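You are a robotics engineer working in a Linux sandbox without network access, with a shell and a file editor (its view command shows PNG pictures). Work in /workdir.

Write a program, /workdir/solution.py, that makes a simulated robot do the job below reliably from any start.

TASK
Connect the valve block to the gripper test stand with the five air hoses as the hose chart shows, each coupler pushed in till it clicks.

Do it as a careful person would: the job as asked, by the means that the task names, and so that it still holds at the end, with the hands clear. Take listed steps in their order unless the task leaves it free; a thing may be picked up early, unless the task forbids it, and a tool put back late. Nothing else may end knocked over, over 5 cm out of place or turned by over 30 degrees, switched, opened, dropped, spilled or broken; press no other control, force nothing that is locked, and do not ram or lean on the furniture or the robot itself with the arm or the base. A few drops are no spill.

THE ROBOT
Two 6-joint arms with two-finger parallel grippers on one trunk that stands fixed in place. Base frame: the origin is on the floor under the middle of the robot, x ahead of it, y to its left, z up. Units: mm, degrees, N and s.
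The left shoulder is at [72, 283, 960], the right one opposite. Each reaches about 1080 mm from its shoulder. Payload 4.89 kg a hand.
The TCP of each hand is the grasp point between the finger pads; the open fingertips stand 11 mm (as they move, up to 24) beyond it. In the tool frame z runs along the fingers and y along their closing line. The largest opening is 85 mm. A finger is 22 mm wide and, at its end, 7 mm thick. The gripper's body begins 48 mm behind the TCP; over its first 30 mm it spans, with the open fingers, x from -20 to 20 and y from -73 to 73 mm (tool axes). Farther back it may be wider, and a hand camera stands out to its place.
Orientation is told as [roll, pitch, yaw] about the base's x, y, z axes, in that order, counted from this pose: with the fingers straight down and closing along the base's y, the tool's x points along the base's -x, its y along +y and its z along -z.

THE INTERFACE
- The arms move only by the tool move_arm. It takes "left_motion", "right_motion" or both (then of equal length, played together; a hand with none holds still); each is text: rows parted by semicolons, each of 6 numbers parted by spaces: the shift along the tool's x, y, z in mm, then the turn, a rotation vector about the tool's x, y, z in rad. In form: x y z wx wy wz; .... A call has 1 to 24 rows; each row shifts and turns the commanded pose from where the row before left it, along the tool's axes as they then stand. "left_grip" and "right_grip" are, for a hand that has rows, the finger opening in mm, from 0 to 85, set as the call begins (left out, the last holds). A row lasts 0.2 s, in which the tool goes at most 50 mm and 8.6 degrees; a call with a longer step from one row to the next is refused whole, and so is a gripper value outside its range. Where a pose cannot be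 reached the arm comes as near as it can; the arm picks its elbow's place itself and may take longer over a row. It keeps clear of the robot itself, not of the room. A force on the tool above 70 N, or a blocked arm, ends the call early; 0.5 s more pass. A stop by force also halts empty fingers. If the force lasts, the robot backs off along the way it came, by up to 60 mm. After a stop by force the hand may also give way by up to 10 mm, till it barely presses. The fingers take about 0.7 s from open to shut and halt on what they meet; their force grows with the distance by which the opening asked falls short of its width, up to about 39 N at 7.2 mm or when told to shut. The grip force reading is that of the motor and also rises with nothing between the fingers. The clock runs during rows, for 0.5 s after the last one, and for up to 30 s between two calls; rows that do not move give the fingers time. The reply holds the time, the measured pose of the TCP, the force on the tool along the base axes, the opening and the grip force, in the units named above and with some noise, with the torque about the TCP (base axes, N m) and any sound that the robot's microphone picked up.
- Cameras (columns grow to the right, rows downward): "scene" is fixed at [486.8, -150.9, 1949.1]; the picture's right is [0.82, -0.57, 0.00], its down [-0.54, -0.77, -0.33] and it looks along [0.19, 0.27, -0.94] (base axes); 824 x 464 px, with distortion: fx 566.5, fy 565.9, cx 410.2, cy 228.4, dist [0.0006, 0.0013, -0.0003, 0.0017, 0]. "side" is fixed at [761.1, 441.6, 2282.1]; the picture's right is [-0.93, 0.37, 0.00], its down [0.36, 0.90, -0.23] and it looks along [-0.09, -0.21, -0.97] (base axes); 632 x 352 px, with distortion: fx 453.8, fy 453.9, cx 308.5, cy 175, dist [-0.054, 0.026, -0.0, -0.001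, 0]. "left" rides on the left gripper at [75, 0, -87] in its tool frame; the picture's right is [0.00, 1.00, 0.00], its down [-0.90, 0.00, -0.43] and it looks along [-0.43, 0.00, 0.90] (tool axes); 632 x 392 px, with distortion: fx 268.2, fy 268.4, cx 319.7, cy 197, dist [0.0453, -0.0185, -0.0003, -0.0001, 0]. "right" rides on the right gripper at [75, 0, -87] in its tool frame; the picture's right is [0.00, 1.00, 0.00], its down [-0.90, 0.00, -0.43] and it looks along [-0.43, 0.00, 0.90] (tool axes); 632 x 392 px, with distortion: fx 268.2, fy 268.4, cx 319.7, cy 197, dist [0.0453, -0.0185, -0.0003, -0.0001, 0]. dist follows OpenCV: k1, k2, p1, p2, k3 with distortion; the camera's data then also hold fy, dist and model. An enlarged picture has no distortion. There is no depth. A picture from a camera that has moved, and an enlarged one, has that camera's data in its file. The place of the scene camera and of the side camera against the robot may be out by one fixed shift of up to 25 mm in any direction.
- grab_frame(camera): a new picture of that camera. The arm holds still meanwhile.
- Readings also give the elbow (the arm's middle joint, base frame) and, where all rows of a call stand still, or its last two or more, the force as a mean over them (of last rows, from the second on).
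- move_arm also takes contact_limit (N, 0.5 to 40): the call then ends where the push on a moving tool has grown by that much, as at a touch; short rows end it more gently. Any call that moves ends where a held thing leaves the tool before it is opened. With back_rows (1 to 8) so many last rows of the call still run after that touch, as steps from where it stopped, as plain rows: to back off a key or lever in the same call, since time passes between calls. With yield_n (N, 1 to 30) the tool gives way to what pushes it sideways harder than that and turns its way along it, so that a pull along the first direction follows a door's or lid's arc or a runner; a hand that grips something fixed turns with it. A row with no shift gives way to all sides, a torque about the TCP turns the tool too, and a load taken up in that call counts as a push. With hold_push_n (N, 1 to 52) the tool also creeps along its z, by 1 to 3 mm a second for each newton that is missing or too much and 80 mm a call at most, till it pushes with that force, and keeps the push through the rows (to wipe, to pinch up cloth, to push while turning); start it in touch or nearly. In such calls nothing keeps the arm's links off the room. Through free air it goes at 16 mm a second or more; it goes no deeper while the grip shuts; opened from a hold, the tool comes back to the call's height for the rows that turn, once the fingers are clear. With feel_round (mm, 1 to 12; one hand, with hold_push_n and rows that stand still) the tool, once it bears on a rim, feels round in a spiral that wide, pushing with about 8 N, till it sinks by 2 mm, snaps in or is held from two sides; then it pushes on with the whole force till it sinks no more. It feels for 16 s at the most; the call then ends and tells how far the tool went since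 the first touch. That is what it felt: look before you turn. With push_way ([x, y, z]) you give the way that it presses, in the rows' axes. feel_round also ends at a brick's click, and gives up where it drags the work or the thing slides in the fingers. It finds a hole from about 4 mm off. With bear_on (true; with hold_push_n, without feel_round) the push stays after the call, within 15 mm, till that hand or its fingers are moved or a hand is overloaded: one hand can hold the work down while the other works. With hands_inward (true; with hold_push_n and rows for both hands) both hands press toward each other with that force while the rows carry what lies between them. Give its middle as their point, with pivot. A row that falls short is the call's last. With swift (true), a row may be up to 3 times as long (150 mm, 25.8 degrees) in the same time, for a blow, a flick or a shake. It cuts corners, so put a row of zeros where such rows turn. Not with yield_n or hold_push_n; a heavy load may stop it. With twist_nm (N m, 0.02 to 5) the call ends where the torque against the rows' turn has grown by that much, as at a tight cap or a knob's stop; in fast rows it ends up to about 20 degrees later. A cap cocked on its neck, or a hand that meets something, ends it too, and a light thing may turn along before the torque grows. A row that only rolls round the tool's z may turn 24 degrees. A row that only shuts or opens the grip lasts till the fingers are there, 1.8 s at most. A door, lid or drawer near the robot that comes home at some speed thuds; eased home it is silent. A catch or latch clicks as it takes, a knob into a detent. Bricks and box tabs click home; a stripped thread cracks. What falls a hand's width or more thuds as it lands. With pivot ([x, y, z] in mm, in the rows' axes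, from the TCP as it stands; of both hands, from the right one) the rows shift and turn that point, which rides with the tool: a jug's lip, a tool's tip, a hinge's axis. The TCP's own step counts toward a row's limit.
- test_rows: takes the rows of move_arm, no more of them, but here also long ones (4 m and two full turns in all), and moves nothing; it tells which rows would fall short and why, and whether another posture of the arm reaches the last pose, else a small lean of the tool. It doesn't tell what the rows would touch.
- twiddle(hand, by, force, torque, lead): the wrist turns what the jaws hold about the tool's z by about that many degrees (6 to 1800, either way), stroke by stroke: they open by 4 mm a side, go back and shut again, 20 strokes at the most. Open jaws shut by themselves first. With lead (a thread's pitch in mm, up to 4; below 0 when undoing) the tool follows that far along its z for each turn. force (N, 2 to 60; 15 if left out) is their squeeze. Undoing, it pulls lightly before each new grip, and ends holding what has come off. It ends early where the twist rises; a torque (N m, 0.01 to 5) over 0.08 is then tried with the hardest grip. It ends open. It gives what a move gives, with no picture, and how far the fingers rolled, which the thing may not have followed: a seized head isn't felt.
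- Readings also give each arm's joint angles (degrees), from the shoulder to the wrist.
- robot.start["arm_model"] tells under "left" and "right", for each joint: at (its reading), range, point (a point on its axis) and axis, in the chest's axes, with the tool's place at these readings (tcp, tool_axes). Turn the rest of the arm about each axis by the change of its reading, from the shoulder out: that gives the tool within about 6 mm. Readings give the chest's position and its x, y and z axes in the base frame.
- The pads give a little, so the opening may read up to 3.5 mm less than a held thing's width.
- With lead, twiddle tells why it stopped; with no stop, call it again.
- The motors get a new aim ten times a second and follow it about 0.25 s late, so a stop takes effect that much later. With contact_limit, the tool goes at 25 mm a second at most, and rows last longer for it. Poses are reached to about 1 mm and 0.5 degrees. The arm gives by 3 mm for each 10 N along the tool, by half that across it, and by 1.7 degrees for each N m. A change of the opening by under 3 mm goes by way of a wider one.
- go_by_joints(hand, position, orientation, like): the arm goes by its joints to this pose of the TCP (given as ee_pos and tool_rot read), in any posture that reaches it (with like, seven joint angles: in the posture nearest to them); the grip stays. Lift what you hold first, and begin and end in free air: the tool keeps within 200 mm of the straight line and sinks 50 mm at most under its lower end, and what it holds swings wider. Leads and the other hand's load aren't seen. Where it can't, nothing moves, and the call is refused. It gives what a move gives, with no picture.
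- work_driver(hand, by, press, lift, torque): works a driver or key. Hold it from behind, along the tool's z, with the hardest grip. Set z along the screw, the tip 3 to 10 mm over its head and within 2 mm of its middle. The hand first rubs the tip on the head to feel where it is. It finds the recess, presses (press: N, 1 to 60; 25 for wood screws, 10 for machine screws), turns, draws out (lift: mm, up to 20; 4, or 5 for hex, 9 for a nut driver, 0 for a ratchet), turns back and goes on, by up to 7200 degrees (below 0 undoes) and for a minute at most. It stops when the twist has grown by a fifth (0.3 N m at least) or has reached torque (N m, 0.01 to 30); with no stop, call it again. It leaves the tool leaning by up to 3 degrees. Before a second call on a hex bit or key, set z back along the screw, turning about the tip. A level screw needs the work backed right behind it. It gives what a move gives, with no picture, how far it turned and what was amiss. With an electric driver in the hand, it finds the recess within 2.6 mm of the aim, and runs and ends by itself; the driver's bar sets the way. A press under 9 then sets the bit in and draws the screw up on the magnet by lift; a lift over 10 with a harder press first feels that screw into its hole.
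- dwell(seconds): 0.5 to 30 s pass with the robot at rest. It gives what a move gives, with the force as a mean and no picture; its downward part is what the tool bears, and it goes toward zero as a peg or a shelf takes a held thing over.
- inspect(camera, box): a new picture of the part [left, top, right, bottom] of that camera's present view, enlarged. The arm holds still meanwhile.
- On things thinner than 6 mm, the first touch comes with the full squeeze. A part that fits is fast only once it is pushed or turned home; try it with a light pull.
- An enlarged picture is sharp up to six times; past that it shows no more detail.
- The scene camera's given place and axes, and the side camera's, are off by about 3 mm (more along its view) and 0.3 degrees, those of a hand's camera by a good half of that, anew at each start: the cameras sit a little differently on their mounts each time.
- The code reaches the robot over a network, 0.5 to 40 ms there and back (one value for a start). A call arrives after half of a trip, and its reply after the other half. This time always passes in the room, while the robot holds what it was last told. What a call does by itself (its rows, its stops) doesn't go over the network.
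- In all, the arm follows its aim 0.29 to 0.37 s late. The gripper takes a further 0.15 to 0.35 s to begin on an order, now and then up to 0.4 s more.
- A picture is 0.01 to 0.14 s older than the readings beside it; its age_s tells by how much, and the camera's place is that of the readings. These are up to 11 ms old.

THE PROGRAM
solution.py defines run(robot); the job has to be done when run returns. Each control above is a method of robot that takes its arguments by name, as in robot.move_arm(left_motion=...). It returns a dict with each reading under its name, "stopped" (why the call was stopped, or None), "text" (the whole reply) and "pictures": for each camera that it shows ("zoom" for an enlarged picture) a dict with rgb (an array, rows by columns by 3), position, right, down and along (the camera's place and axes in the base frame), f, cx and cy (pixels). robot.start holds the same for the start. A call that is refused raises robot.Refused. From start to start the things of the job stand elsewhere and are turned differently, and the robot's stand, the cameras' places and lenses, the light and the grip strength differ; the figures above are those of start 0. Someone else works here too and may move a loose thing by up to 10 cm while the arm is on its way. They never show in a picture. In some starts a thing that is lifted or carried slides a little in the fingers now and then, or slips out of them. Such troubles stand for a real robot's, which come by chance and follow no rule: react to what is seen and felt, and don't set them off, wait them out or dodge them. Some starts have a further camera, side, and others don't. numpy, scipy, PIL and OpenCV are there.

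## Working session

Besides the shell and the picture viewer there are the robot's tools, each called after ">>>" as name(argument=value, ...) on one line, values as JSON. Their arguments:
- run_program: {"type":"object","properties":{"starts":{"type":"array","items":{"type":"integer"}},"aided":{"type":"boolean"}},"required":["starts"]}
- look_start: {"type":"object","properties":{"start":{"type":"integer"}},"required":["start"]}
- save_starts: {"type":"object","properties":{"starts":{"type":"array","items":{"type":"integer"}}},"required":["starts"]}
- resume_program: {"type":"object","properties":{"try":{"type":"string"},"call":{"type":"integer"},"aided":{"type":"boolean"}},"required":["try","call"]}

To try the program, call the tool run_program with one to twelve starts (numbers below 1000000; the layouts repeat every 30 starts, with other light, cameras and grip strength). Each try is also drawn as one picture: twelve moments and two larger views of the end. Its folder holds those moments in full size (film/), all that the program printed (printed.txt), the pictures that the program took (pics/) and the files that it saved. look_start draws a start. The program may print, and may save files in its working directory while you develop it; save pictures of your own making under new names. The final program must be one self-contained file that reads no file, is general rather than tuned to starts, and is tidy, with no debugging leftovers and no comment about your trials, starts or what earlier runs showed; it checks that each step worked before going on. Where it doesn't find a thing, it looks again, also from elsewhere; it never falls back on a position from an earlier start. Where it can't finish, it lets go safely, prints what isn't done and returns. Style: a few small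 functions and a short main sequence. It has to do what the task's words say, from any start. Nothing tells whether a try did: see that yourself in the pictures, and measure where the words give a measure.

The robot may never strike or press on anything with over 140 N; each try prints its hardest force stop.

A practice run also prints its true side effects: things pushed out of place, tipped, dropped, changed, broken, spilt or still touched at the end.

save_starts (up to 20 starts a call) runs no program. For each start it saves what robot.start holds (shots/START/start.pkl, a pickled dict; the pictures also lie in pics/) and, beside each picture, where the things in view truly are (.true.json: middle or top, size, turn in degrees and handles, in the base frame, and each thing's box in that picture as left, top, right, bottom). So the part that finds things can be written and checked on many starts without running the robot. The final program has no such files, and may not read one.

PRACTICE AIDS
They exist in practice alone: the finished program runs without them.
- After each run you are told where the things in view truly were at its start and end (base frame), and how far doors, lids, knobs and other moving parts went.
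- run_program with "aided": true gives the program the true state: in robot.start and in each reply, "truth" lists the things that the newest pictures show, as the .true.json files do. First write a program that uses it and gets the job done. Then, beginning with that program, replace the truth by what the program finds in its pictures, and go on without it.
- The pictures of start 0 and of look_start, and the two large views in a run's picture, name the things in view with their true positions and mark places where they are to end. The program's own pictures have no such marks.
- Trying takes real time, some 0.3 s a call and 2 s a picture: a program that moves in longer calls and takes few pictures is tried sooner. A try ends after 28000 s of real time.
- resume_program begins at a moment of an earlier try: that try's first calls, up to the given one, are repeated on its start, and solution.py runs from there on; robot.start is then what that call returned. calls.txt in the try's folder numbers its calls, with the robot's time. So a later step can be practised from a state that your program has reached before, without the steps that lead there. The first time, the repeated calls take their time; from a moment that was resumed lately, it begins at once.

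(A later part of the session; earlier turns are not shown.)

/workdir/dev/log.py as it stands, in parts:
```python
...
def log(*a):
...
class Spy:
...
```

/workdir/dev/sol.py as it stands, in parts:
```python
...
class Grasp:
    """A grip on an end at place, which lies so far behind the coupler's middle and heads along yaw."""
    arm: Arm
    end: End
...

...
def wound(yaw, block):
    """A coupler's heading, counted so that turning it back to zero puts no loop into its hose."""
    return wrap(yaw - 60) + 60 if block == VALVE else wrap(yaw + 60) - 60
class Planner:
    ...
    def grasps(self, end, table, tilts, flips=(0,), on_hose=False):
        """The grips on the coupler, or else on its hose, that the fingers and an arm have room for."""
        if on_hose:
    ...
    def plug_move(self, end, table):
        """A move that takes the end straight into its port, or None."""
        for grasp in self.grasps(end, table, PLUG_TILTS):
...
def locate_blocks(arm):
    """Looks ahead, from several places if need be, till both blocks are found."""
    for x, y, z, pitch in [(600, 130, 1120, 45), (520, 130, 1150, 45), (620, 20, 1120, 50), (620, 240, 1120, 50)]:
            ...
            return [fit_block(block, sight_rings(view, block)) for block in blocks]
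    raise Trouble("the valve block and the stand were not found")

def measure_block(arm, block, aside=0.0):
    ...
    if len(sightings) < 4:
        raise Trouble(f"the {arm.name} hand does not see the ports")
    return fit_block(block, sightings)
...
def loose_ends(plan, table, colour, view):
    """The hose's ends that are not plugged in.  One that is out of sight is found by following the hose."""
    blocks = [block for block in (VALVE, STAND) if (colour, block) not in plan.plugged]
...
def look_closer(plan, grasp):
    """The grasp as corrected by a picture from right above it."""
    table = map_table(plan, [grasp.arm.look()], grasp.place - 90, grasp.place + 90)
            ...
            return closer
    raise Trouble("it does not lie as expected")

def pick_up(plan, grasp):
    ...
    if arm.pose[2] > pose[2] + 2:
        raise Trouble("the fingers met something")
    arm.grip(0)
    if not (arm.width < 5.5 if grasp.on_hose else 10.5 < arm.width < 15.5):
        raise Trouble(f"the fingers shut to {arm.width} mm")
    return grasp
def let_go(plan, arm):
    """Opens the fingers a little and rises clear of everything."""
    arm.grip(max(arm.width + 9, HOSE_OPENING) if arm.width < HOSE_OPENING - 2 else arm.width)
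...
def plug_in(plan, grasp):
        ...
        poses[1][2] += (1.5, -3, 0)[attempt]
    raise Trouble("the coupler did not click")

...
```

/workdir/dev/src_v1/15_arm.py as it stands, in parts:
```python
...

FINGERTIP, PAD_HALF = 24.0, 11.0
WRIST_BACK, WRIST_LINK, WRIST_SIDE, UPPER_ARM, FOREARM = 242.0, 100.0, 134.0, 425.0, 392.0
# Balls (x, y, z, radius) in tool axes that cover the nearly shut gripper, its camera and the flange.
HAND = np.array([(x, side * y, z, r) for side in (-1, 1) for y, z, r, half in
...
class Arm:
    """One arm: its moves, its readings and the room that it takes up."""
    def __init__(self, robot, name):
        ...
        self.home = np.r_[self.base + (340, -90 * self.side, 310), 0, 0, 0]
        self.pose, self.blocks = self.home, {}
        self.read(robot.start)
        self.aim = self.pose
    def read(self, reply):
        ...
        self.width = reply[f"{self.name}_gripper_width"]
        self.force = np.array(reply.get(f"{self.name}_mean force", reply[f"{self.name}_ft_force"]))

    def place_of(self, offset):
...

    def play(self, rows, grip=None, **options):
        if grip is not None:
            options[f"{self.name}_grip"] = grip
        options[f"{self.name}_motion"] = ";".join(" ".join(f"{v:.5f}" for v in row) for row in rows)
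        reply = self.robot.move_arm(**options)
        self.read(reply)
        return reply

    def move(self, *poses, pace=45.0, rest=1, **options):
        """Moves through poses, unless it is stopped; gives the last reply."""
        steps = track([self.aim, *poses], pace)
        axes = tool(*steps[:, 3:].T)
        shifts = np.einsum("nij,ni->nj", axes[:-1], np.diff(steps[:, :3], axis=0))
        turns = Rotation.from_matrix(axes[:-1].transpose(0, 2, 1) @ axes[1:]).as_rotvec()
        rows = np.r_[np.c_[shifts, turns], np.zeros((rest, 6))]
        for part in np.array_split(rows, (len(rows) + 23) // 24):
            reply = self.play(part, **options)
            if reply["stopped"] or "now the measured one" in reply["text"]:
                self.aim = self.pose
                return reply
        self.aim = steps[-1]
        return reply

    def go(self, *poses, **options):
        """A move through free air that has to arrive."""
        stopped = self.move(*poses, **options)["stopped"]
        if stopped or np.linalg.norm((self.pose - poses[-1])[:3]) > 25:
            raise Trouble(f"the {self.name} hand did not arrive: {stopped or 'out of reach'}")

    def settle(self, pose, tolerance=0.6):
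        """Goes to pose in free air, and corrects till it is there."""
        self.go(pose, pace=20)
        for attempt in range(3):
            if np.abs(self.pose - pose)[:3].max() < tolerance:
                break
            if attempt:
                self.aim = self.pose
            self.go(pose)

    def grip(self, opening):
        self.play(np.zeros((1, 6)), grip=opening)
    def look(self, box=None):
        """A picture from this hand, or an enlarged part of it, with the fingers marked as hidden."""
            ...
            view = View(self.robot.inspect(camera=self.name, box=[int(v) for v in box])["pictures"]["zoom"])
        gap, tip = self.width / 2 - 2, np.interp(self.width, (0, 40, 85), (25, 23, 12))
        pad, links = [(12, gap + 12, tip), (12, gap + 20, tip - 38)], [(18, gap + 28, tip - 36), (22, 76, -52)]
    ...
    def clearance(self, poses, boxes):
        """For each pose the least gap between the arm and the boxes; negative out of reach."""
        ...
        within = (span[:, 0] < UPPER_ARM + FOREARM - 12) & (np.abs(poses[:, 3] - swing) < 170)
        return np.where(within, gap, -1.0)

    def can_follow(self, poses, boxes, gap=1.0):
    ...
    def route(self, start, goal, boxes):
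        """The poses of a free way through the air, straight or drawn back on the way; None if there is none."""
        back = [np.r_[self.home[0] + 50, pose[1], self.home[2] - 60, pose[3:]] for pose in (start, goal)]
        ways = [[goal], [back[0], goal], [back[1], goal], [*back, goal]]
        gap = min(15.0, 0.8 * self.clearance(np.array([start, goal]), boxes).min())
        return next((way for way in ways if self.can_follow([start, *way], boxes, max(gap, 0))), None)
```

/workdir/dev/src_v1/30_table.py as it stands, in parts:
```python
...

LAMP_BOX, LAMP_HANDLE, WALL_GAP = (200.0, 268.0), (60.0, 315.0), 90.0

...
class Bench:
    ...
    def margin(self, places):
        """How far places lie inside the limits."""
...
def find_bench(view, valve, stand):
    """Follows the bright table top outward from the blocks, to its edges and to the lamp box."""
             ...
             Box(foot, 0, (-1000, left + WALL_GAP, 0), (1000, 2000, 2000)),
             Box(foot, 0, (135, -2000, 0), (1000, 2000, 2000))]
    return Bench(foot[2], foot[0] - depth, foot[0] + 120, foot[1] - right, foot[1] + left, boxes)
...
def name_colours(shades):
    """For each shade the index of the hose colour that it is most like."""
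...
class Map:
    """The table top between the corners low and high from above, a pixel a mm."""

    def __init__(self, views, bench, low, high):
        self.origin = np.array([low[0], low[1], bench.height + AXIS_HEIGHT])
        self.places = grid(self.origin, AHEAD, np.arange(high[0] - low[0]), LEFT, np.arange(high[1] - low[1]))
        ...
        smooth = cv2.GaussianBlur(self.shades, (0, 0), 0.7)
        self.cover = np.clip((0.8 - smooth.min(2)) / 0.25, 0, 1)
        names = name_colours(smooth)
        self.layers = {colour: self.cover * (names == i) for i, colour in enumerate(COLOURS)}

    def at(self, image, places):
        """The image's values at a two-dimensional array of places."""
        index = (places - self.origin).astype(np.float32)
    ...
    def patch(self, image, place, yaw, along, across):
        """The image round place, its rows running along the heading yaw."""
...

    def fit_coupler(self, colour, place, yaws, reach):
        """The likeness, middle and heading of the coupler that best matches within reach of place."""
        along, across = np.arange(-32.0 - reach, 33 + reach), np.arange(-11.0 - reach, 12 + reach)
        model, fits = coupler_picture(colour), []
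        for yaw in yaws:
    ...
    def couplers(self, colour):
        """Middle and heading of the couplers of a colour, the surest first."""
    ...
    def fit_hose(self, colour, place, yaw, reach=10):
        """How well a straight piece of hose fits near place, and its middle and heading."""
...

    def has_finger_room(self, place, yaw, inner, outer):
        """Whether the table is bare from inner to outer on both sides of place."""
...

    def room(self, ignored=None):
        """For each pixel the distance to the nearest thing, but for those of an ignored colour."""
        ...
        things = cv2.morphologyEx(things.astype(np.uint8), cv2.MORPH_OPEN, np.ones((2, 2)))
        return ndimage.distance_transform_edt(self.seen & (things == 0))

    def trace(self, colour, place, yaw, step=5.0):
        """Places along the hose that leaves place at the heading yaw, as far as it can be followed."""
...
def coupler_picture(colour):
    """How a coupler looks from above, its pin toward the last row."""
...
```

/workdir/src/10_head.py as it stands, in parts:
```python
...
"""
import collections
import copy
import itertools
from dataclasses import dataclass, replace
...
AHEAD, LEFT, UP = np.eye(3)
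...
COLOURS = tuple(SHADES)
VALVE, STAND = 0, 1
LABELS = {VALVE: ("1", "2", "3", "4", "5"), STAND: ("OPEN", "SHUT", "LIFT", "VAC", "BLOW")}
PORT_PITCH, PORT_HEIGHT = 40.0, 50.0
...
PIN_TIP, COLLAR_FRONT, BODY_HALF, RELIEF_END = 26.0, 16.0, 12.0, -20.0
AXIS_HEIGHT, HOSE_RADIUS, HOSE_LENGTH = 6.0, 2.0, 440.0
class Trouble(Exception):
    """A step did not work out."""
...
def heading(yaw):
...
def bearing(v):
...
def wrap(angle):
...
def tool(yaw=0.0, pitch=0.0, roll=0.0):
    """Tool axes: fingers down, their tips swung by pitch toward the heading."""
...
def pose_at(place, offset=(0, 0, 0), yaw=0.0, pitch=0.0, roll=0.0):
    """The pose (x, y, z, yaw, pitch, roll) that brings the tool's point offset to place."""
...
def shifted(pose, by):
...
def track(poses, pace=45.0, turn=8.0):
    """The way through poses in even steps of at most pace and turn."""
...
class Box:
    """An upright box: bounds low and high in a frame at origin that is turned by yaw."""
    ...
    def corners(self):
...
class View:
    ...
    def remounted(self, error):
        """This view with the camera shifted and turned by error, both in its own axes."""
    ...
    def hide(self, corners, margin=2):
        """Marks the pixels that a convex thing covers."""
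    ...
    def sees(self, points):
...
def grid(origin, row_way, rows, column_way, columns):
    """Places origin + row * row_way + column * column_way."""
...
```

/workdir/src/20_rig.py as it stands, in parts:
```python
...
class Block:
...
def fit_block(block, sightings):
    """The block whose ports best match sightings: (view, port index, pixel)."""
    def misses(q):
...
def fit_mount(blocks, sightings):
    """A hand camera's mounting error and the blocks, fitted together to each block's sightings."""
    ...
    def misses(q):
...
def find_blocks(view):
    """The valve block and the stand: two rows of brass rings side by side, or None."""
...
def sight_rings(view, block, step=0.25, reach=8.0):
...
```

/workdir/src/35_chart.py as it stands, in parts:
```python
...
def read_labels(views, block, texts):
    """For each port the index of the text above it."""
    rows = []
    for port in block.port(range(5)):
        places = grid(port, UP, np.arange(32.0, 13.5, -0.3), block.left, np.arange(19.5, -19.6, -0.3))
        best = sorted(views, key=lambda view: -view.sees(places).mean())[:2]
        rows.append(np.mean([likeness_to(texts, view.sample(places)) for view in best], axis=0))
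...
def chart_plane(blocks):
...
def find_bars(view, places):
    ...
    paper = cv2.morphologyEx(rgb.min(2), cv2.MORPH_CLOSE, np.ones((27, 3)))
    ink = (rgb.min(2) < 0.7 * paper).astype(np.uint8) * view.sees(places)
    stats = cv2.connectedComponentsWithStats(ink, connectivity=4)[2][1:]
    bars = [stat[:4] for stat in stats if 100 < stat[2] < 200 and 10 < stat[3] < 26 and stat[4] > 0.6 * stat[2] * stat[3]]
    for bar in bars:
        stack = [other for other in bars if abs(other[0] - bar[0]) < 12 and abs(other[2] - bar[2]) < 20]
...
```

View /workdir/v/x.png

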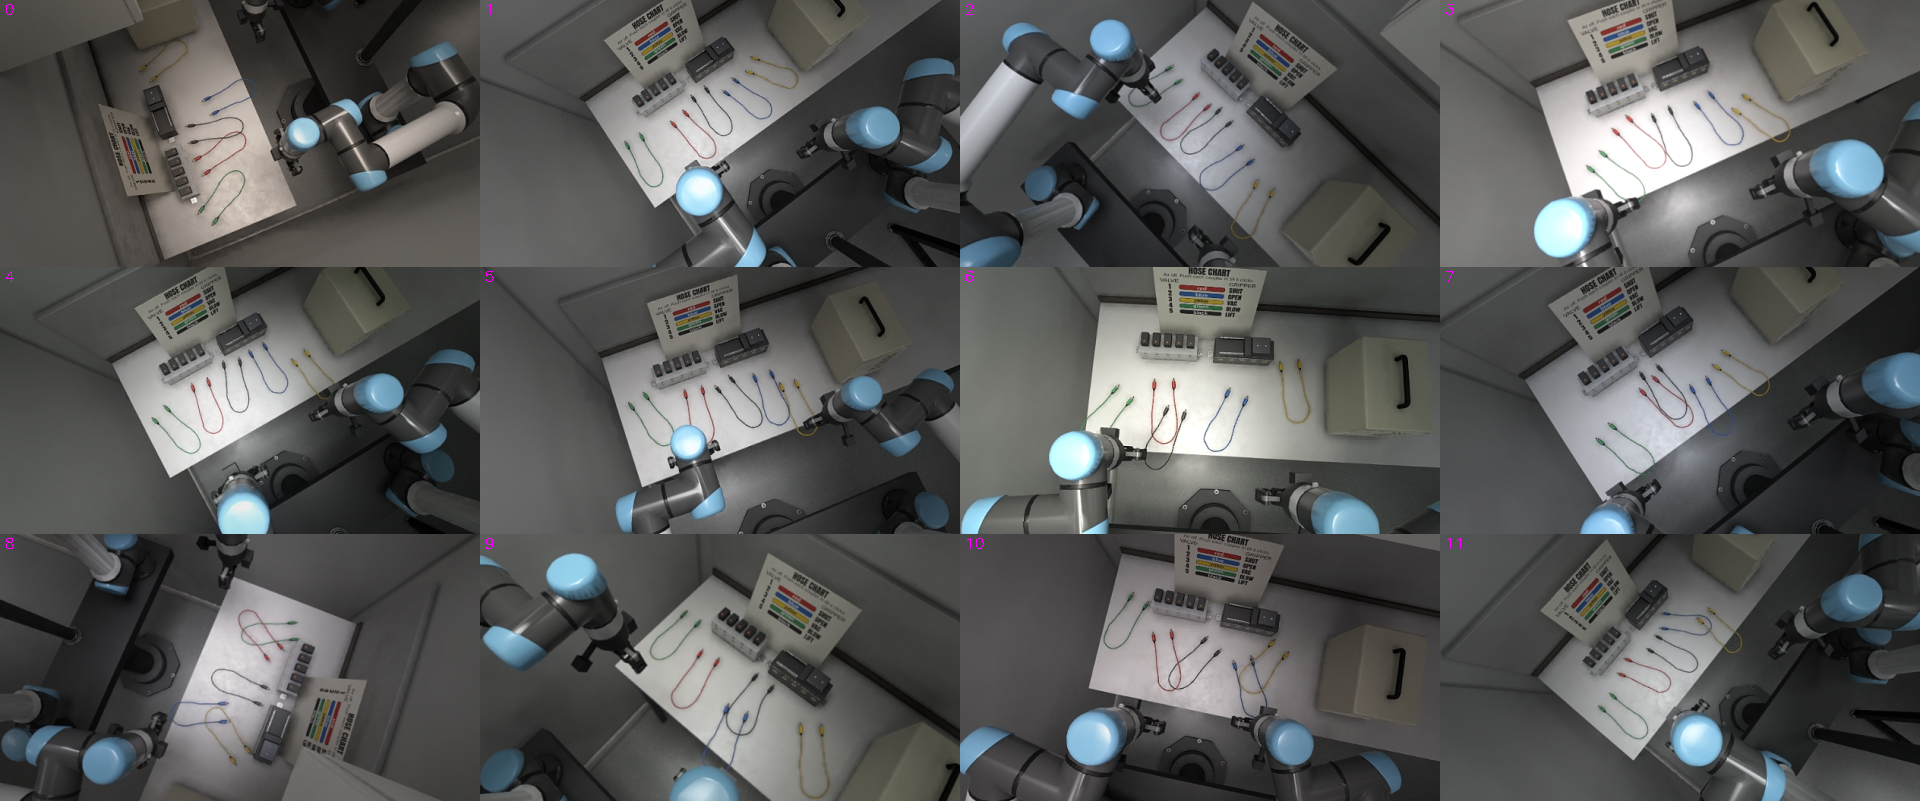

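```bash
cd /workdir && python - <<'EOF'
p='src/15_arm.py'; s=open(p).read()
s=s.replace('''        self.pose, self.blocks = self.home, {}
''','''        self.pose, self.mount, self.heard = self.home, np.zeros(6), set()
''')
s=s.replace('''        self.force = np.array(reply.get(f"{self.name}_mean force", reply[f"{self.name}_ft_force"]))
''','''        self.heard |= {sound for sound in ("snap", "pop") if sound in reply["text"].partition("heard:")[2]}
''')
a=s.index('    def play(self'); b=s.index('    def grip(self')
s=s[:a]+'''    def play(self, rows, grip=None, **options):
        """One call; tells whether it was cut short."""
        if grip is not None:
            options[f"{self.name}_grip"] = grip
        options[f"{self.name}_motion"] = ";".join(" ".join(f"{v:.5f}" for v in row) for row in rows)
        reply = self.robot.move_arm(**options)
        self.read(reply)
        cut_short = bool(reply["stopped"]) or "now the measured one" in reply["text"]
        if cut_short:
            self.aim = self.pose
        return cut_short

    def move(self, *poses, pace=45.0, rest=1, **options):
        """Moves through poses; tells whether it was stopped on the way.

        The next move starts from the measured place but from the turn that was asked for,
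        because correcting the wrist's small errors only makes new ones.
        """
        steps = track([self.aim, *poses], pace)
        axes = tool(*steps[:, 3:].T)
        shifts = np.einsum("nij,ni->nj", axes[:-1], np.diff(steps[:, :3], axis=0))
        turns = Rotation.from_matrix(axes[:-1].transpose(0, 2, 1) @ axes[1:]).as_rotvec()
        rows = np.r_[np.c_[shifts, turns], np.zeros((rest, 6))]
        if any(self.play(part, **options) for part in np.array_split(rows, (len(rows) + 23) // 24)):
            return True
        turned_as_asked = np.abs(self.pose - steps[-1])[3:].max() < 1
        self.aim = np.r_[self.pose[:3], (steps[-1] if turned_as_asked else self.pose)[3:]]
        return False

    def go(self, *poses, **options):
        """A move through free air that has to arrive."""
        if self.move(*poses, **options) or np.linalg.norm((self.pose - poses[-1])[:3]) > 25:
            raise Trouble(f"the {self.name} hand did not arrive")

    def bring(self, offset, place, tolerance):
        """Shifts the hand through free air till its point offset is at place."""
        for _ in range(4):
            miss = place - self.place_of(offset)
            if np.abs(miss).max() > tolerance:
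                self.go(shifted(self.aim, miss), pace=20)

'''+s[b:]
s=s.replace('''        gap, tip = self.width / 2 - 2,''','''        view = view.remounted(self.mount)
        gap, tip = self.width / 2 - 2,''')
s=s.replace('''np.where(within, gap, -1.0)''','''np.where(within, gap, -100.0)''')
a=s.index('        back = [np.r_[self.home[0] + 50')
s=s[:a]+'''        back = [np.r_[self.home[0] + 50, pose[1], self.home[2] - 60, pose[3:]] for pose in (start, goal)]
        ways = [[goal], [back[0], goal], [back[1], goal], [*back, goal], [self.home, goal]]
        gap = min(15.0, self.clearance(np.array([start, goal]), boxes).min() - 2)
        return next((way for way in ways if self.can_follow([start, *way], boxes, max(gap, -10))), None)


'''
open(p,'w').write(s)

p='src/30_table.py'; s=open(p).read()
s=s.replace('''LAMP_BOX, LAMP_HANDLE, WALL_GAP = (200.0, 268.0), (60.0, 315.0), 90.0''','''LAMP_BOX, LAMP_HANDLE, WALL_GAP, HEADROOM = (200.0, 268.0), (60.0, 315.0), 90.0, 560.0''')
s=s.replace('''             Box(foot, 0, (135, -2000, 0), (1000, 2000, 2000))]''','''             Box(foot, 0, (135, -2000, 0), (1000, 2000, 2000)),
             Box(foot, 0, (-70, -2000, HEADROOM), (1000, -115, 2000))]''')
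s=s.replace('''    """The table top between the corners low and high from above, a pixel a mm."""

    def __init__(self, views, bench, low, high):
        self.origin = np.array([low[0], low[1], bench.height + AXIS_HEIGHT])''','''    """What lies at a height over the table, between the corners low and high, from above at a pixel a mm."""

    def __init__(self, views, bench, low, high, height=AXIS_HEIGHT):
        self.origin = np.array([low[0], low[1], bench.height + height])''')
s=s.replace('''        self.cover = np.clip((0.8 - smooth.min(2)) / 0.25, 0, 1)
        names = name_colours(smooth)
        self.layers = {colour: self.cover * (names == i) for i, colour in enumerate(COLOURS)}
''','''        names = name_colours(smooth)
        palest = np.where(names == COLOURS.index("black"), 0.72, 0.82)
        cover = np.clip((palest - smooth.min(2)) / 0.25, 0, 1).astype(np.float32)
        self.layers = {colour: cover * (names == i) for i, colour in enumerate(COLOURS)}
''')
a=s.index('    def has_finger_room'); b=s.index('    def room(self')
s=s[:a]+'''    def finger_room(self, colour, place, yaw, on_hose):
        """How far to both sides of a hose or a coupler's middle at place nothing else lies."""
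        along, across = np.mgrid[-20:23, -30:31]
        body = (not on_hose) & (np.abs(along) <= COLLAR_FRONT + 2)
        own_shape = np.abs(across) <= np.where(body, 8, 3 if on_hose else 6)
        others = [self.patch(layer, place, yaw, along[:, 0], across[0]) * ((name != colour) | (np.abs(across) > 11))
                  for name, layer in self.layers.items()]
        gaps = (np.abs(across) + 1.5 * np.maximum(np.abs(along) - PAD_HALF - 3, 0))[(sum(others) > 0.7) & ~own_shape]
        return np.sort(gaps)[7] if len(gaps) > 7 else 30.0

'''+s[b:]
open(p,'w').write(s)

p='src/35_chart.py'; s=open(p).read()
s=s.replace('''    ink = (rgb.min(2) < 0.7 * paper).astype(np.uint8) * view.sees(places)
''','''    ink = cv2.morphologyEx(np.uint8((rgb.min(2) < 0.7 * paper) & view.sees(places)), cv2.MORPH_CLOSE, np.ones((1, 7)))
''')
s=s.replace('''    bars = [stat[:4] for stat in stats if 100 < stat[2] < 200 and 10 < stat[3] < 26 and stat[4] > 0.6 * stat[2] * stat[3]]
''','''    bars = [(left, top, width, height) for left, top, width, height, area in stats
            if 100 < width < 200 and 10 < height < 26 and area > 0.6 * width * height]
''')
s=s.replace('''    rows = []
    for port in block.port(range(5)):
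        places = grid(port, UP, np.arange(32.0, 13.5, -0.3), block.left, np.arange(19.5, -19.6, -0.3))
''','''    rows, half = [], min(19.5, 9.0 * len(texts[0]))
    for port in block.port(range(5)):
        places = grid(port, UP, np.arange(32.0, 13.5, -0.3), block.left, np.arange(half, -half, -0.3))
''')
open(p,'w').write(s)
EOF
cat > src/50_plan.py <<'EOF'
# ---------------------------------------------------------------- planning

OPENING, HOSE_OPENING, GRIP_BEHIND = 22.0, 14.0, 2.0
HOVER, CARRY, SIGHTING = 120.0, 64.0, 55.0
PLUG_TILTS = [(6, 0), (14, 0), (6, 5), (6, -5), (14, 5), (14, -5)]
HOSE_TILTS = [(0, 0), (10, 0), (-10, 0), (20, 0), (-20, 0), (30, 0), (-30, 0)]
SHIFT_TILTS = HOSE_TILTS + [(pitch, roll) for pitch in (0, 14, -14) for roll in (9, -9)]


@dataclass
class End:
    """An end of a hose: the block that it is meant for, its coupler's pose, and places along the hose."""
    colour: str
    block: int
    middle: np.ndarray
    yaw: float
    hose: np.ndarray = None
    in_sight: bool = True

    @property
    def key(self):
        return self.colour, self.block

    @property
    def side(self):
        """The sign of y on the side of its partner that this end belongs on."""
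        return 1 if self.block == VALVE else -1

    @property
    def tail(self):
        return self.middle + RELIEF_END * heading(self.yaw)

    def box(self):
        return Box(self.middle, self.yaw, (RELIEF_END, -7, -AXIS_HEIGHT), (COLLAR_FRONT, 7, AXIS_HEIGHT))


@dataclass
class Grasp:
    """A grip on an end at place, which lies so far behind the coupler's middle and heads along yaw."""
    arm: Arm
    end: End
    place: np.ndarray
    yaw: float
    behind: float
    pitch: float
    roll: float
    flip: float = 0.0

    @property
    def on_hose(self):
        return self.behind > BODY_HALF

    @property
    def opening(self):
        return HOSE_OPENING if self.on_hose else OPENING

    def pose(self):
        """The hand's pose with its fingertips on the table."""
        axes, axis = tool(0, self.pitch, self.roll), HOSE_RADIUS if self.on_hose else AXIS_HEIGHT
        lowest = np.abs(axes[2]) @ (PAD_HALF, self.opening / 2 + 7, FINGERTIP)
        depth = (lowest - axis) / -axes[2, 2]
        return pose_at(self.place + (axis - AXIS_HEIGHT) * UP, (0, 0, depth), self.yaw + self.flip, self.pitch, self.roll)

    def at(self, middle, yaw):
        """The same grip with the coupler lying elsewhere."""
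        return replace(self, place=middle - self.behind * heading(yaw), yaw=yaw)

    def tip(self, pose):
        """Where the pin's tip is in tool axes, if the fingers shut at pose."""
        tip = (self.place + (PIN_TIP + self.behind) * heading(self.yaw) - pose[:3]) @ tool(*pose[3:])
        return tip * (1, 0, 1)

    def spare_room(self, table):
        middle = self.place if self.on_hose else self.place + self.behind * heading(self.yaw)
        return table.finger_room(self.end.colour, middle, self.yaw, self.on_hose) - self.opening / 2 - 7


@dataclass
class Move:
    """A grasp, and the same grip where the end is to be let go; with none, it goes into its port."""
    grasp: Grasp
    release: Grasp = None


def wound(yaw, block):
    """A coupler's heading, counted so that turning it back to zero puts no loop into its hose."""
    return wrap(yaw - 60) + 60 if block == VALVE else wrap(yaw + 60) - 60


def hose_curve(a, b):
    """A guess at the places along a hose between the ends a and b."""
    t, handles = np.linspace(0, 1, 45)[:, None], np.arange(20.0, 330, 15)[:, None, None]
    curves = ((1 - t) ** 3 * a.tail + 3 * t * (1 - t) ** 2 * (a.tail - handles * heading(a.yaw))
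              + t ** 3 * b.tail + 3 * t ** 2 * (1 - t) * (b.tail - handles * heading(b.yaw)))
    lengths = np.linalg.norm(np.diff(curves, axis=1), axis=2).sum(1)
    return curves[np.abs(lengths - HOSE_LENGTH).argmin()]


def gap_to(curve, places):
    return np.linalg.norm(places[..., None, :2] - curve[:, :2], axis=-1).min(-1)


def drag(moved, other):
    """How far a loose end is pulled along when the other end of its hose is put at moved."""
    away = moved.tail - other.tail
    return np.maximum(np.linalg.norm(away, axis=-1) + 0.75 * np.abs(wrap(moved.yaw - bearing(away))) - 400, 0)


class Planner:
    """Knows what is plugged in and what lies where, and chooses the next move."""

    def __init__(self, arms, blocks, bench, ports):
        self.arms, self.blocks, self.bench, self.ports = arms, blocks, bench, ports
        self.plugged, self.ends, self.table = set(), [], None
        self.shifts, self.misses, self.failed_grips = collections.Counter(), collections.Counter(), []

    def seat(self, colour, block):
        """That end as it sits in its port."""
        port, yaw = self.blocks[block].port(self.ports[colour, block]), self.blocks[block].yaw
        return End(colour, block, port - COLLAR_FRONT * heading(yaw), yaw)

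    def partner(self, end):
        key = (end.colour, 1 - end.block)
        return next((other for other in self.ends if other.key == key), self.seat(*key))

    def fixtures(self):
        return [box for block in self.blocks for box in block.boxes()]

    def obstacles(self, arm, but=None):
        idle = [Box(other.home[:3], 0, (-150, -100, -30), (60, 100, 400)) for other in self.arms if other is not arm]
        ends = [self.seat(*key) for key in self.plugged] + [end for end in self.ends if end is not but and end.in_sight]
        return self.bench.boxes + self.fixtures() + idle + [end.box() for end in ends]

    # What the arms can do

    def can_reach(self, grasp):
        pose = grasp.pose()
        poses = np.array([shifted(pose, height * UP) for height in (0, 30, 60, 90, HOVER)])
        return grasp.arm.clearance(poses, self.obstacles(grasp.arm, grasp.end)).min() > 2

    def grasps(self, end, tilts, flips=(0,), on_hose=False):
        """The grips on the coupler, or else on its hose, that the fingers and an arm have room for."""
        if on_hose:
            hose = end.hose
            sites = [(hose[i], end.yaw + wrap(bearing(hose[i - 2] - hose[i + 2]) - end.yaw), 5.0 * i - RELIEF_END)
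                     for i in range(4, min(len(hose) - 3, 44), 2)]
        else:
            sites = [(end.middle - GRIP_BEHIND * heading(end.yaw), end.yaw, GRIP_BEHIND)] if end.in_sight else []
        for site in sites:
            plain = Grasp(self.arms[0], end, *site, 0, 0)
            if (self.bench.margin(plain.place) > 15 and plain.spare_room(self.table) > 1.5
                    and all(np.linalg.norm(plain.place - place) > 15 for place in self.failed_grips)):
                for tilt, flip, arm in itertools.product(tilts, flips, self.arms):
                    grasp = Grasp(arm, end, *site, *tilt, flip)
                    if self.can_reach(grasp):
                        yield grasp

    def lift(self, grasp):
        """The poses that take a gripped coupler up and away from the blocks."""
        pose = shifted(grasp.pose(), CARRY * UP)
        clear = min(block.middle[0] for block in self.blocks) - SIGHTING - PIN_TIP
        return [grasp.pose(), pose, np.r_[min(pose[0], clear), pose[1:]]]

    def approach(self, grasp, tip):
        """The poses in front of the port, far and near, with the pin's tip at that place in the hand."""
        seat = self.seat(*grasp.end.key)
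        inward = heading(seat.yaw)
        port = seat.middle + COLLAR_FRONT * inward
        places = (port - SIGHTING * inward + (CARRY + AXIS_HEIGHT - PORT_HEIGHT) * UP, port - 5 * inward)
        for roll in (0, 7, -7, 14, -14):
            poses = [pose_at(place, tip, seat.yaw, grasp.pitch, roll) for place in places]
            if grasp.arm.can_follow([*poses, shifted(poses[-1], 12 * inward)], self.obstacles(grasp.arm, grasp.end), 0):
                return poses
        return None

    def delivery(self, move):
        """The poses from the grasp to the release: a coupler is carried, a hose drawn along just over the table."""
        down = move.release.pose()
        if move.grasp.on_hose:
            return [shifted(move.grasp.pose(), 8 * UP), shifted(down, 8 * UP), down]
        return [*self.lift(move.grasp), shifted(down, CARRY * UP), down]

    def can_deliver(self, move):
        way = [*self.delivery(move), shifted(move.release.pose(), HOVER * UP)]
        ends = self.ends
        self.ends = [] if move.grasp.on_hose else ends
        boxes = self.obstacles(move.grasp.arm, move.grasp.end)
        self.ends = ends
        return move.grasp.arm.can_follow(way, boxes)

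    # The three kinds of move

    def plug_move(self, end):
        """A move that takes the end straight into its port, or None."""
        for grasp in self.grasps(end, PLUG_TILTS):
            poses = self.approach(grasp, grasp.tip(grasp.pose()))
            if poses and grasp.arm.can_follow([*self.lift(grasp), poses[0]], self.obstacles(grasp.arm, end)):
                return Move(grasp)
        return None

    def covered_by(self, moved):
        """The other hoses' loose couplers that its hose would come to lie on, with the end at moved."""
        curve = hose_curve(moved, self.partner(moved))
        return [end for end in self.ends if end.colour != moved.colour and gap_to(curve, end.middle) < 32]

    def spots(self, end, avoid):
        """Free places to lay the end down at, clear of the curves in avoid if possible, the best first."""
        other, seat = self.partner(end), self.seat(*end.key)
        places = np.tile(self.table.places[::15, ::15].reshape(-1, 3), (2, 1))
        room = np.tile(self.table.room(end.colour)[::15, ::15].ravel(), 2)
        span, away = np.linalg.norm(places - other.middle, axis=1), wound(bearing(places - other.middle), end.block)
        share = np.maximum(np.minimum(span / 370, 1), np.repeat((0.0, 1.0), len(places) // 2))
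        spot = replace(end, middle=places, yaw=share * np.clip(away, -110, 110))
        cost = (0.3 * np.linalg.norm(places - seat.middle, axis=1) + 0.15 * np.linalg.norm(places - end.middle, axis=1)
                + 6 * np.maximum(50 - room, 0) + 3 * drag(spot, other) + 0.3 * np.abs(spot.yaw)
                + 8 * np.maximum(50 - gap_to(avoid, places), 0))
        free = ((room > 24) & (self.bench.margin(places) > 50) & (places[:, 0] < seat.middle[0] - 55)
                & (span > 60) & (np.linalg.norm(places - end.middle, axis=1) > 35))
        if other.key in self.plugged:
            free &= span < 350
        else:
            other_seat = self.seat(*other.key)
            cost += 3 * np.maximum(end.side * (other_seat.middle - places)[:, 1] + 40, 0) + 2 * drag(other_seat, spot)
            free &= end.side * (places - other.middle)[:, 1] > 25
        rated = []
        for i in np.flatnonzero(free)[np.argsort(cost[free])][:80]:
            moved = replace(end, middle=places[i], yaw=spot.yaw[i])
            overhang = max(-self.bench.margin(hose_curve(moved, other)).min(), 0)
            rated.append((cost[i] + 150 * len(self.covered_by(moved)) + 2 * overhang, moved))
        return [moved for _, moved in sorted(rated, key=lambda pair: pair[0])]

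    def shift_move(self, end, keep_clear):
        """A move that lays the coupler down where no hose will cover it and from where it reaches its port, or None."""
        grasps = list(itertools.islice(self.grasps(end, SHIFT_TILTS, (0, 180, -180)), 6))
        pending = {other.colour for other in self.ends} - {end.colour}
        arcs = [hose_curve(self.seat(colour, VALVE), self.seat(colour, STAND)) for colour in pending]
        for spot in self.spots(end, np.concatenate([keep_clear, *arcs])) if grasps else []:
            if any(self.can_reach(Grasp(arm, end, None, 0, GRIP_BEHIND, *PLUG_TILTS[0]).at(spot.middle, spot.yaw))
                   for arm in self.arms):
                moves = (Move(grasp, grasp.at(spot.middle, spot.yaw)) for grasp in grasps)
                move = next(filter(self.can_deliver, moves), None)
                if move:
                    return move
        return None

    def pull_move(self, end):
        """A move that draws a coupler which cannot be gripped back into the open by its hose, or None."""
        other, room, options = self.partner(end), self.table.room(end.colour), []
        for grasp in itertools.islice(self.grasps(end, HOSE_TILTS[:3], (0, 180, -180), on_hose=True), 24):
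            for turn, length in itertools.product((0, 25, -25, 50, -50), range(45, 170, 20)):
                place = grasp.place - length * heading(grasp.yaw + turn)
                left_over = max(grasp.behind - length, 0)
                landing = (end.hose[int((length + RELIEF_END) / 5)] if left_over else
                           place + grasp.behind * heading(grasp.yaw + turn))
                slack = HOSE_LENGTH - grasp.behind - np.linalg.norm(place - other.tail)
                if self.bench.margin(place) > 20 and (slack > 50 or other.key not in self.plugged):
                    free = min(self.table.at(room, landing[None, None])[0, 0], 34)
                    cost = 0.3 * grasp.behind + 0.2 * (length + abs(turn) + abs(grasp.pitch)) - 4 * free - min(slack, 0)
                    options.append((cost, Move(grasp, replace(grasp, place=place, yaw=grasp.yaw + turn))))
        return next(filter(self.can_deliver, (move for _, move in sorted(options, key=lambda pair: pair[0]))), None)

    # Choosing

    def make_way(self, end, keep_clear=np.zeros((1, 3))):
        return self.shift_move(end, keep_clear) or self.pull_move(end)

    def advance(self, end):
        """The next move toward plugging this end in, or None if its partner has to go first."""
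        seat, other = self.seat(*end.key), self.partner(end)
        if other.key not in self.plugged:
            if end.side * (other.middle - seat.middle)[1] > 20:
                return None
            if drag(seat, other) > 45 and self.shifts[end.key] < 2:
                return self.make_way(end)
        move = self.plug_move(end)
        if move is None:
            return self.make_way(end)
        curve = hose_curve(seat, other)
        clearing = (self.make_way(covered, curve) for covered in self.covered_by(seat) if self.shifts[covered.key] < 2)
        return next(filter(None, clearing), move)

    def effort(self, end):
        """Short, unhindered ways come first, and hoses that are half done."""
        seat, hemmed_in = self.seat(*end.key), next(self.grasps(end, SHIFT_TILTS, (0, 180, -180)), None) is None
        return (np.linalg.norm(end.middle - seat.middle) + 120 * len(self.covered_by(seat)) + 200 * hemmed_in
                + 60 * self.misses[end.key] - 100 * (self.partner(end).key in self.plugged))

    def choose(self):
        return next(filter(None, map(self.advance, sorted(self.ends, key=self.effort))), None)


EOF
cat > src/60_work.py <<'EOF'
# ---------------------------------------------------------------- looking round

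SIGHTS = [(0, 6), (-35, 20), (35, 20), (0, 40)]
LOOKOUTS = [(-140, -15, 340), (-120, 110, 330), (-150, -110, 320)]


def first_success(attempts):
    """The result of the first of the attempts that meets no trouble."""
    for attempt in attempts[:-1]:
        with contextlib.suppress(Trouble):
            return attempt()
    return attempts[-1]()


def between(blocks):
    return (blocks[VALVE].middle + blocks[STAND].middle) / 2


def locate_blocks(arm):
    """Looks ahead, from several places if need be, till both blocks are found."""
    for x, y, z, pitch in [(600, 130, 1120, 45), (520, 130, 1150, 45), (620, 20, 1120, 50), (620, 240, 1120, 50)]:
        arm.go(np.array([x, y, z, 0, pitch, 0.0]), grip=85, rest=2)
        view = arm.look()
        blocks = find_blocks(view)
        if blocks:
            return [fit_block(block, sight_rings(view, block)) for block in blocks]
    raise Trouble("the valve block and the stand were not found")


def look_at_ports(arm, block):
    """Close views of a block's ports from four sides."""
    views = []
    for yaw, pitch in SIGHTS:
        arm.go(pose_at(block.middle - 8 * UP, CAMERA + 230 * CAMERA_WAY, block.yaw + yaw, pitch), grip=85, rest=2)
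        views.append(arm.look((140, 90, 500, 313)))
    return views


def calibrate(arm, blocks):
    """Learns the mounting error of the hand's camera; gives the blocks as measured, and their views."""
    views = [look_at_ports(arm, block) for block in blocks]
    sightings = [[seen for view in some for seen in sight_rings(view, block)] for some, block in zip(views, blocks)]
    if min(map(len, sightings)) < 10:
        raise Trouble(f"the {arm.name} hand does not see the ports")
    arm.mount, blocks = fit_mount(blocks, sightings)
    return blocks, [[view.remounted(arm.mount) for view in some] for some in views]


def look_at_chart(arm, blocks):
    """Reads the chart behind the blocks, from several places if need be."""
    for offset in [(-180, 0, 235), (-180, 70, 250), (-180, -70, 250), (-240, 0, 260)]:
        arm.go(pose_at(between(blocks) + offset, pitch=60), rest=2)
        with contextlib.suppress(Trouble):
            return read_chart(arm.look((140, 60, 500, 283)), chart_plane(blocks))
    raise Trouble("the hose chart could not be read")


def set_up(robot):
    """Measures the blocks and the bench, and reads from the chart which end goes into which port."""
    left, right = arms = Arm(robot, "left"), Arm(robot, "right")
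    right.go(right.home)
    blocks, views = calibrate(left, locate_blocks(left))
    labels = [list(read_labels(views[block], blocks[block], LABELS[block])) for block in (VALVE, STAND)]
    ports = {(colour, block): labels[block].index(texts[block])
             for colour, texts in look_at_chart(left, blocks).items() for block in (VALVE, STAND)}
    left.go(pose_at(between(blocks) + (-165, -15, 300), pitch=-5), grip=4, rest=2)
    bench = find_bench(left.look(), *blocks)
    left.go(left.home)
    calibrate(right, blocks[STAND:])
    log('SETUP', blocks, left.mount, right.mount, ports, bench.height, bench.front, bench.left, bench.right)  #DBG
    return Planner(arms, blocks, bench, ports)


def travel(plan, arm, goal, **options):
    """Takes a hand to goal by a free way, after sending the other one home."""
    for mover, pose in [(other, other.home) for other in plan.arms if other is not arm] + [(arm, goal)]:
        if mover is arm or np.abs(mover.aim - pose).max() > 10:
            way = mover.route(mover.aim, pose, plan.obstacles(mover))
            if way is None:
                raise Trouble(f"the {mover.name} hand has no free way")
            mover.go(*way, **(options if mover is arm else {}))


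def map_table(plan, views, low, high):
    for view, box in itertools.product(views, plan.fixtures() + [plan.seat(*key).box() for key in plan.plugged]):
        view.hide(box.corners())
    return Map(views, plan.bench, low, high)


def survey(plan):
    """Maps the table and notes the loose ends, from further places as long as one is not in sight."""
    arm, bench, views = plan.arms[0], plan.bench, []
    for offset in LOOKOUTS:
        travel(plan, arm, pose_at(between(plan.blocks) + offset, pitch=-5), grip=4, rest=2)
        views = [arm.look((0, 0, 330, 290)), arm.look((302, 0, 632, 290))] + views
        plan.table = map_table(plan, views, (bench.front, bench.right), (bench.back, bench.left))
        plan.ends = [end for colour in COLOURS for end in loose_ends(plan, colour, views[0])]
        if sum(end.in_sight for end in plan.ends) + len(plan.plugged) == len(plan.ports):
            return


def loose_ends(plan, colour, view):
    """The hose's ends that are not plugged in.  One that is out of sight is found by following the hose."""
    table, blocks = plan.table, [block for block in (VALVE, STAND) if (colour, block) not in plan.plugged]
    found = [(place, yaw, table.trace(colour, place + RELIEF_END * heading(yaw), yaw + 180), True)
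             for place, yaw in (table.couplers(colour)[:len(blocks)] if blocks else [])]
    if len(found) == len(blocks) - 1:
        if found:
            hose = found[0][2]
        else:
            seat = plan.seat(colour, 1 - blocks[0])
            ray = seat.tail - view.position
            hose = table.trace(colour, view.position + ray * (table.origin[2] - view.position[2]) / ray[2], seat.yaw + 180)
        if len(hose) > 12:
            found.append((hose[-1], bearing(hose[-1] - hose[-5]), hose[::-1], False))
    if len(found) < len(blocks):
        return []
    found.sort(key=lambda end: -end[0][1])
    return [End(colour, block, place, wound(yaw, block), hose, in_sight)
            for block, (place, yaw, hose, in_sight) in zip(blocks, found)]


def check_ports(plan):
    """Looks down on the couplers that clicked, and strikes off those that no longer sit in their ports."""
    arm = plan.arms[0]
    for index, block in enumerate(plan.blocks):
        travel(plan, arm, pose_at(block.middle + (-25, 0, 240), CAMERA, pitch=-10), grip=85, rest=2)
        view = arm.look((166, 20, 466, 206))
        for box in plan.fixtures():
            view.hide(box.corners())
        ports = Map([view], plan.bench, block.middle - 130, block.middle + 130, PORT_HEIGHT)
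        for key in [key for key in plan.plugged if key[1] == index]:
            seat = plan.seat(*key)
            likeness, middle, _ = ports.fit_coupler(seat.colour, seat.middle, [seat.yaw], 8, front=4)
            log('   seated', key, round(likeness, 2), middle - seat.middle)  #DBG
            if likeness < 0.5 or np.linalg.norm(middle - seat.middle) > 4:
                plan.plugged.remove(key)


# ---------------------------------------------------------------- handling

def look_closer(plan, grasp):
    """The grasp as corrected by a picture from right above it."""
    table = map_table(plan, [grasp.arm.look()], grasp.place - 90, grasp.place + 90)
    if grasp.on_hose:
        fit, place, yaw = table.fit_hose(grasp.end.colour, grasp.place, grasp.yaw)
        found = [(place, yaw)] if fit > 0.3 else []
    else:
        found = [(middle - grasp.behind * heading(yaw), yaw) for middle, yaw in table.couplers(grasp.end.colour)]
    for place, yaw in found:
        closer = replace(grasp, place=place, yaw=grasp.yaw + wrap(yaw - grasp.yaw))
        if np.linalg.norm(place - grasp.place) < 30: log('   closer', place, round(yaw), 'was', grasp.place, round(grasp.yaw), 'room', closer.spare_room(table), 'was', grasp.spare_room(plan.table), 'reach', plan.can_reach(closer))  #DBG
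        if (np.linalg.norm(place - grasp.place) < 20 and abs(closer.yaw - grasp.yaw) < 30
                and closer.spare_room(table) > -0.5 and plan.can_reach(closer)):
            return closer
    raise Trouble("it does not lie as expected")


def holds_coupler(arm):
    return 10.5 < arm.width < 15.5


def pick_up(plan, grasp):
    """Sets the fingertips on the table round the end and grips it; gives the grasp as it was made."""
    arm = grasp.arm
    travel(plan, arm, shifted(grasp.pose(), HOVER * UP), grip=grasp.opening, rest=2)
    grasp = look_closer(plan, grasp)
    pose = grasp.pose()
    arm.go(shifted(pose, HOVER * UP), shifted(pose, 18 * UP), pace=25)
    arm.bring((0, 0, 0), pose[:3] + 15 * UP, 1.0)
    arm.move(shifted(arm.aim, -18 * UP), pace=1.8, contact_limit=3)
    log('   down', arm.pose - pose)  #DBG
    if arm.pose[2] > pose[2] + 2.5:
        raise Trouble("the fingers met something")
    arm.grip(0)
    if not (1 < arm.width < 5.5 if grasp.on_hose else holds_coupler(arm)):
        raise Trouble(f"the fingers shut to {arm.width} mm")
    return grasp


def lay_down(arm, *way, **options):
    """Follows the way, and the last of it gently, till what is held touches down."""
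    arm.move(*way[:-1], shifted(way[-1], 8 * UP), **options)
    arm.move(np.r_[arm.aim[:2], way[-1][2] + 1, arm.aim[3:]], pace=2.5, contact_limit=4)


def let_go(plan, arm):
    """Opens the fingers a little and rises clear of everything."""
    if arm.width < OPENING - 2:
        arm.grip(OPENING if arm.width > 6 else HOSE_OPENING)
    clear = plan.bench.height + FINGERTIP + HOVER
    if arm.pose[2] < clear - 10:
        away = -8 * AHEAD * (arm.pose[2] > plan.bench.height + FINGERTIP + 30)
        arm.go(shifted(arm.aim, away + 25 * UP), np.r_[(arm.aim[:3] + away)[:2], clear, arm.aim[3:]], pace=25)


def push_home(arm, tip, port, inward):
    """Pushes the pin into the port, feeling round for it if it meets the rim; tells whether it clicked."""
    def depth():
        return (arm.place_of(tip) - port) @ inward

    arm.heard.discard("snap")
    arm.bring(tip, port - 4 * inward, 0.6)
    log('   before', arm.place_of(tip) - port)  #DBG
    arm.move(shifted(arm.aim, 20 * inward), pace=1.2, contact_limit=14, rest=2)
    log('   pushed', arm.place_of(tip) - port, arm.heard)  #DBG
    if "snap" not in arm.heard and depth() < 4 and holds_coupler(arm):
        way = inward @ tool(*arm.pose[3:])
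        arm.play(np.zeros((2, 6)), hold_push_n=20, feel_round=5, push_way=way.round(4).tolist())
        arm.aim = arm.pose
        log('   felt', arm.place_of(tip) - port, arm.heard)  #DBG
    if "snap" not in arm.heard and depth() > 3 and holds_coupler(arm):
        arm.move(shifted(arm.aim, (20 - depth()) * inward), pace=1.2, contact_limit=24, rest=2)
        log('   pushed on', arm.place_of(tip) - port, arm.heard)  #DBG
    return "snap" in arm.heard


def plug_in(plan, grasp):
    """Takes the gripped coupler into its port; if it does not click, lays it back where it was."""
    arm, seat = grasp.arm, plan.seat(*grasp.end.key)
    tip, inward = grasp.tip(arm.pose), heading(seat.yaw)
    arm.look((255, 195, 385, 300))  #DBG
    poses = plan.approach(grasp, tip)
    if poses is None:
        raise Trouble("the port is out of reach")
    arm.go(*plan.lift(grasp)[1:], poses[0], pace=22, rest=2)
    arm.look((255, 195, 385, 300))  #DBG
    if not holds_coupler(arm):
        raise Trouble("the coupler slipped")
    arm.go(shifted(poses[1], -4 * inward), pace=20)
    if not push_home(arm, tip, seat.middle + COLLAR_FRONT * inward, inward):
        arm.go(shifted(arm.aim, -18 * inward), poses[0], pace=10)
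        arm.look((255, 195, 385, 300))  #DBG
        lay_down(arm, *plan.lift(grasp)[::-1], pace=22)
        raise Trouble("the coupler did not click")
    plan.plugged.add(seat.key)


def carry_out(plan, move):
    arm = move.grasp.arm
    try:
        try:
            grasp = pick_up(plan, move.grasp)
        except Trouble:
            plan.failed_grips.append(move.grasp.place)
            raise
        plan.failed_grips.clear()
        if move.release is None:
            plug_in(plan, grasp)
        else:
            plan.shifts[grasp.end.key] += 1
            gently = dict(pace=5, contact_limit=6) if grasp.on_hose else dict(pace=22)
            lay_down(arm, *plan.delivery(replace(move, grasp=grasp)), **gently)
    finally:
        let_go(plan, arm)


def connect(plan):
    """Looks and makes one move at a time, till all ten couplers are seen to sit in their ports."""
    for turn in range(50):
        if len(plan.plugged) == len(plan.ports) or any("pop" in arm.heard for arm in plan.arms):
            for arm in plan.arms:
                arm.heard.clear()
            check_ports(plan)
            if len(plan.plugged) == len(plan.ports):
                return
        survey(plan)
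        log('ENDS', *[f'{e.colour}{e.block}:{e.middle[0]:.0f},{e.middle[1]:.0f},{e.yaw:.0f}' + '?' * (not e.in_sight) for e in plan.ends])  #DBG
        move = plan.choose()
        if move is None and plan.failed_grips:
            plan.failed_grips.clear()
            continue
        if move is None:
            raise Trouble("no way was found to get at the remaining ends")
        g, r = move.grasp, move.release; log('MOVE', turn, g.end.key, g.arm.name, g.place, round(g.yaw), 'behind', g.behind, g.pitch, g.roll, g.flip, 'to', r and (r.place, round(r.yaw)))  #DBG
        try:
            carry_out(plan, move)
        except Trouble as trouble:
            log('TROUBLE', trouble)  #DBG
            plan.misses[move.grasp.end.key] += 1


EOF
cat > src/80_main.py <<'EOF'
def run(robot):
    robot = Spy(robot)  #DBG
    plan = set_up(robot)
    try:
        connect(plan)
    except Trouble as trouble:
        log('STOPPED', trouble)  #DBG
    travel(plan, plan.arms[0], plan.arms[0].home)
    log('DONE', len(plan.plugged), dict(plan.misses))  #DBG
EOF
python - <<'EOF'
p='/workdir/src/10_head.py'; s=open(p).read()
s=s.replace("import collections\n","import collections\nimport contextlib\n"); open(p,'w').write(s)
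p='/workdir/src/15_arm.py'; s=open(p).read()
s=s.replace("FINGERTIP, PAD_HALF = 24.0, 11.0\n","FINGERTIP, PAD_HALF = 24.0, 11.0\nCAMERA, CAMERA_WAY = np.array([75.0, 0, -87]), np.array([-0.43, 0, 0.9])\n"); open(p,'w').write(s)
p='/workdir/src/30_table.py'; s=open(p).read()
s=s.replace('''    def fit_coupler(self, colour, place, yaws, reach):
        """The likeness, middle and heading of the coupler that best matches within reach of place."""
        along, across = np.arange(-32.0 - reach, 33 + reach), np.arange(-11.0 - reach, 12 + reach)
        model, fits = coupler_picture(colour), []''','''    def fit_coupler(self, colour, place, yaws, reach, front=32):
        """The likeness, middle and heading of the coupler that, up to front, best matches within reach of place."""
        along, across = np.arange(-32.0 - reach, front + 1 + reach), np.arange(-11.0 - reach, 12 + reach)
        model, fits = coupler_picture(colour)[:33 + front], []''')
s=s.replace("return ndimage.distance_transform_edt(self.seen & (things == 0))","return ndimage.distance_transform_edt(self.seen & (things == 0)).astype(np.float32)")
open(p,'w').write(s)
p='/workdir/src/60_work.py'; s=open(p).read()
a=s.index('def first_success'); b=s.index('def between'); s=s[:a]+s[b:]; open(p,'w').write(s)
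EOF
./mk.sh; cat dev/t_plan.py
```

```text
import sys,pickle,glob,time; sys.path.insert(0,'dev')
from t_map import *
for s in (13,15,16,17,19,20):
    run=f'012_start{s}'; f=view(run,1); bl=[fit_block(b,sight_rings(f,b)) for b in find_blocks(f)]
    bench=find_bench(view(run,7),*bl); bench.height=860
    arms=[Arm(Fake(None),n) for n in ('left','right')]; arms[0].blocks=dict(enumerate(bl)); arms[1].blocks={1:bl[1]}
    ports={}
    for i,(c,j) in enumerate(zip(("red","blue","yellow","green","black"),(1,0,3,4,2))): ports[c,0],ports[c,1]=i,j
    plan=Planner(arms,bl,bench,ports); vs=[view(run,n) for n in (8,9,7)]
    m=map_table(plan,vs,(bench.front,bench.right),(bench.back,bench.left))
    plan.ends=[e for c in COLOURS for e in loose_ends(plan,m,c,vs[0])]
    print(s,round(bench.front-bl[0].middle[0]),bench.right)
    for e in plan.ends:
        t=time.time(); mv=plan.plug_move(e,m) or plan.shift_move(e,m); g=mv and mv.grasp
        print('  ',e.key,e.middle[:2],round(e.yaw),e.in_sight,'X' if plan.crosses(e) else '',mv and (g.arm.name,g.behind,g.pitch,g.roll,g.flip,mv.spot and (mv.spot[0][:2],round(mv.spot[1])), len(g.arm.route(g.arm.home,shifted(g.pose(),HOVER*UP),plan.obstacles(g.arm)) or [])),round(time.time()-t,1))
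```

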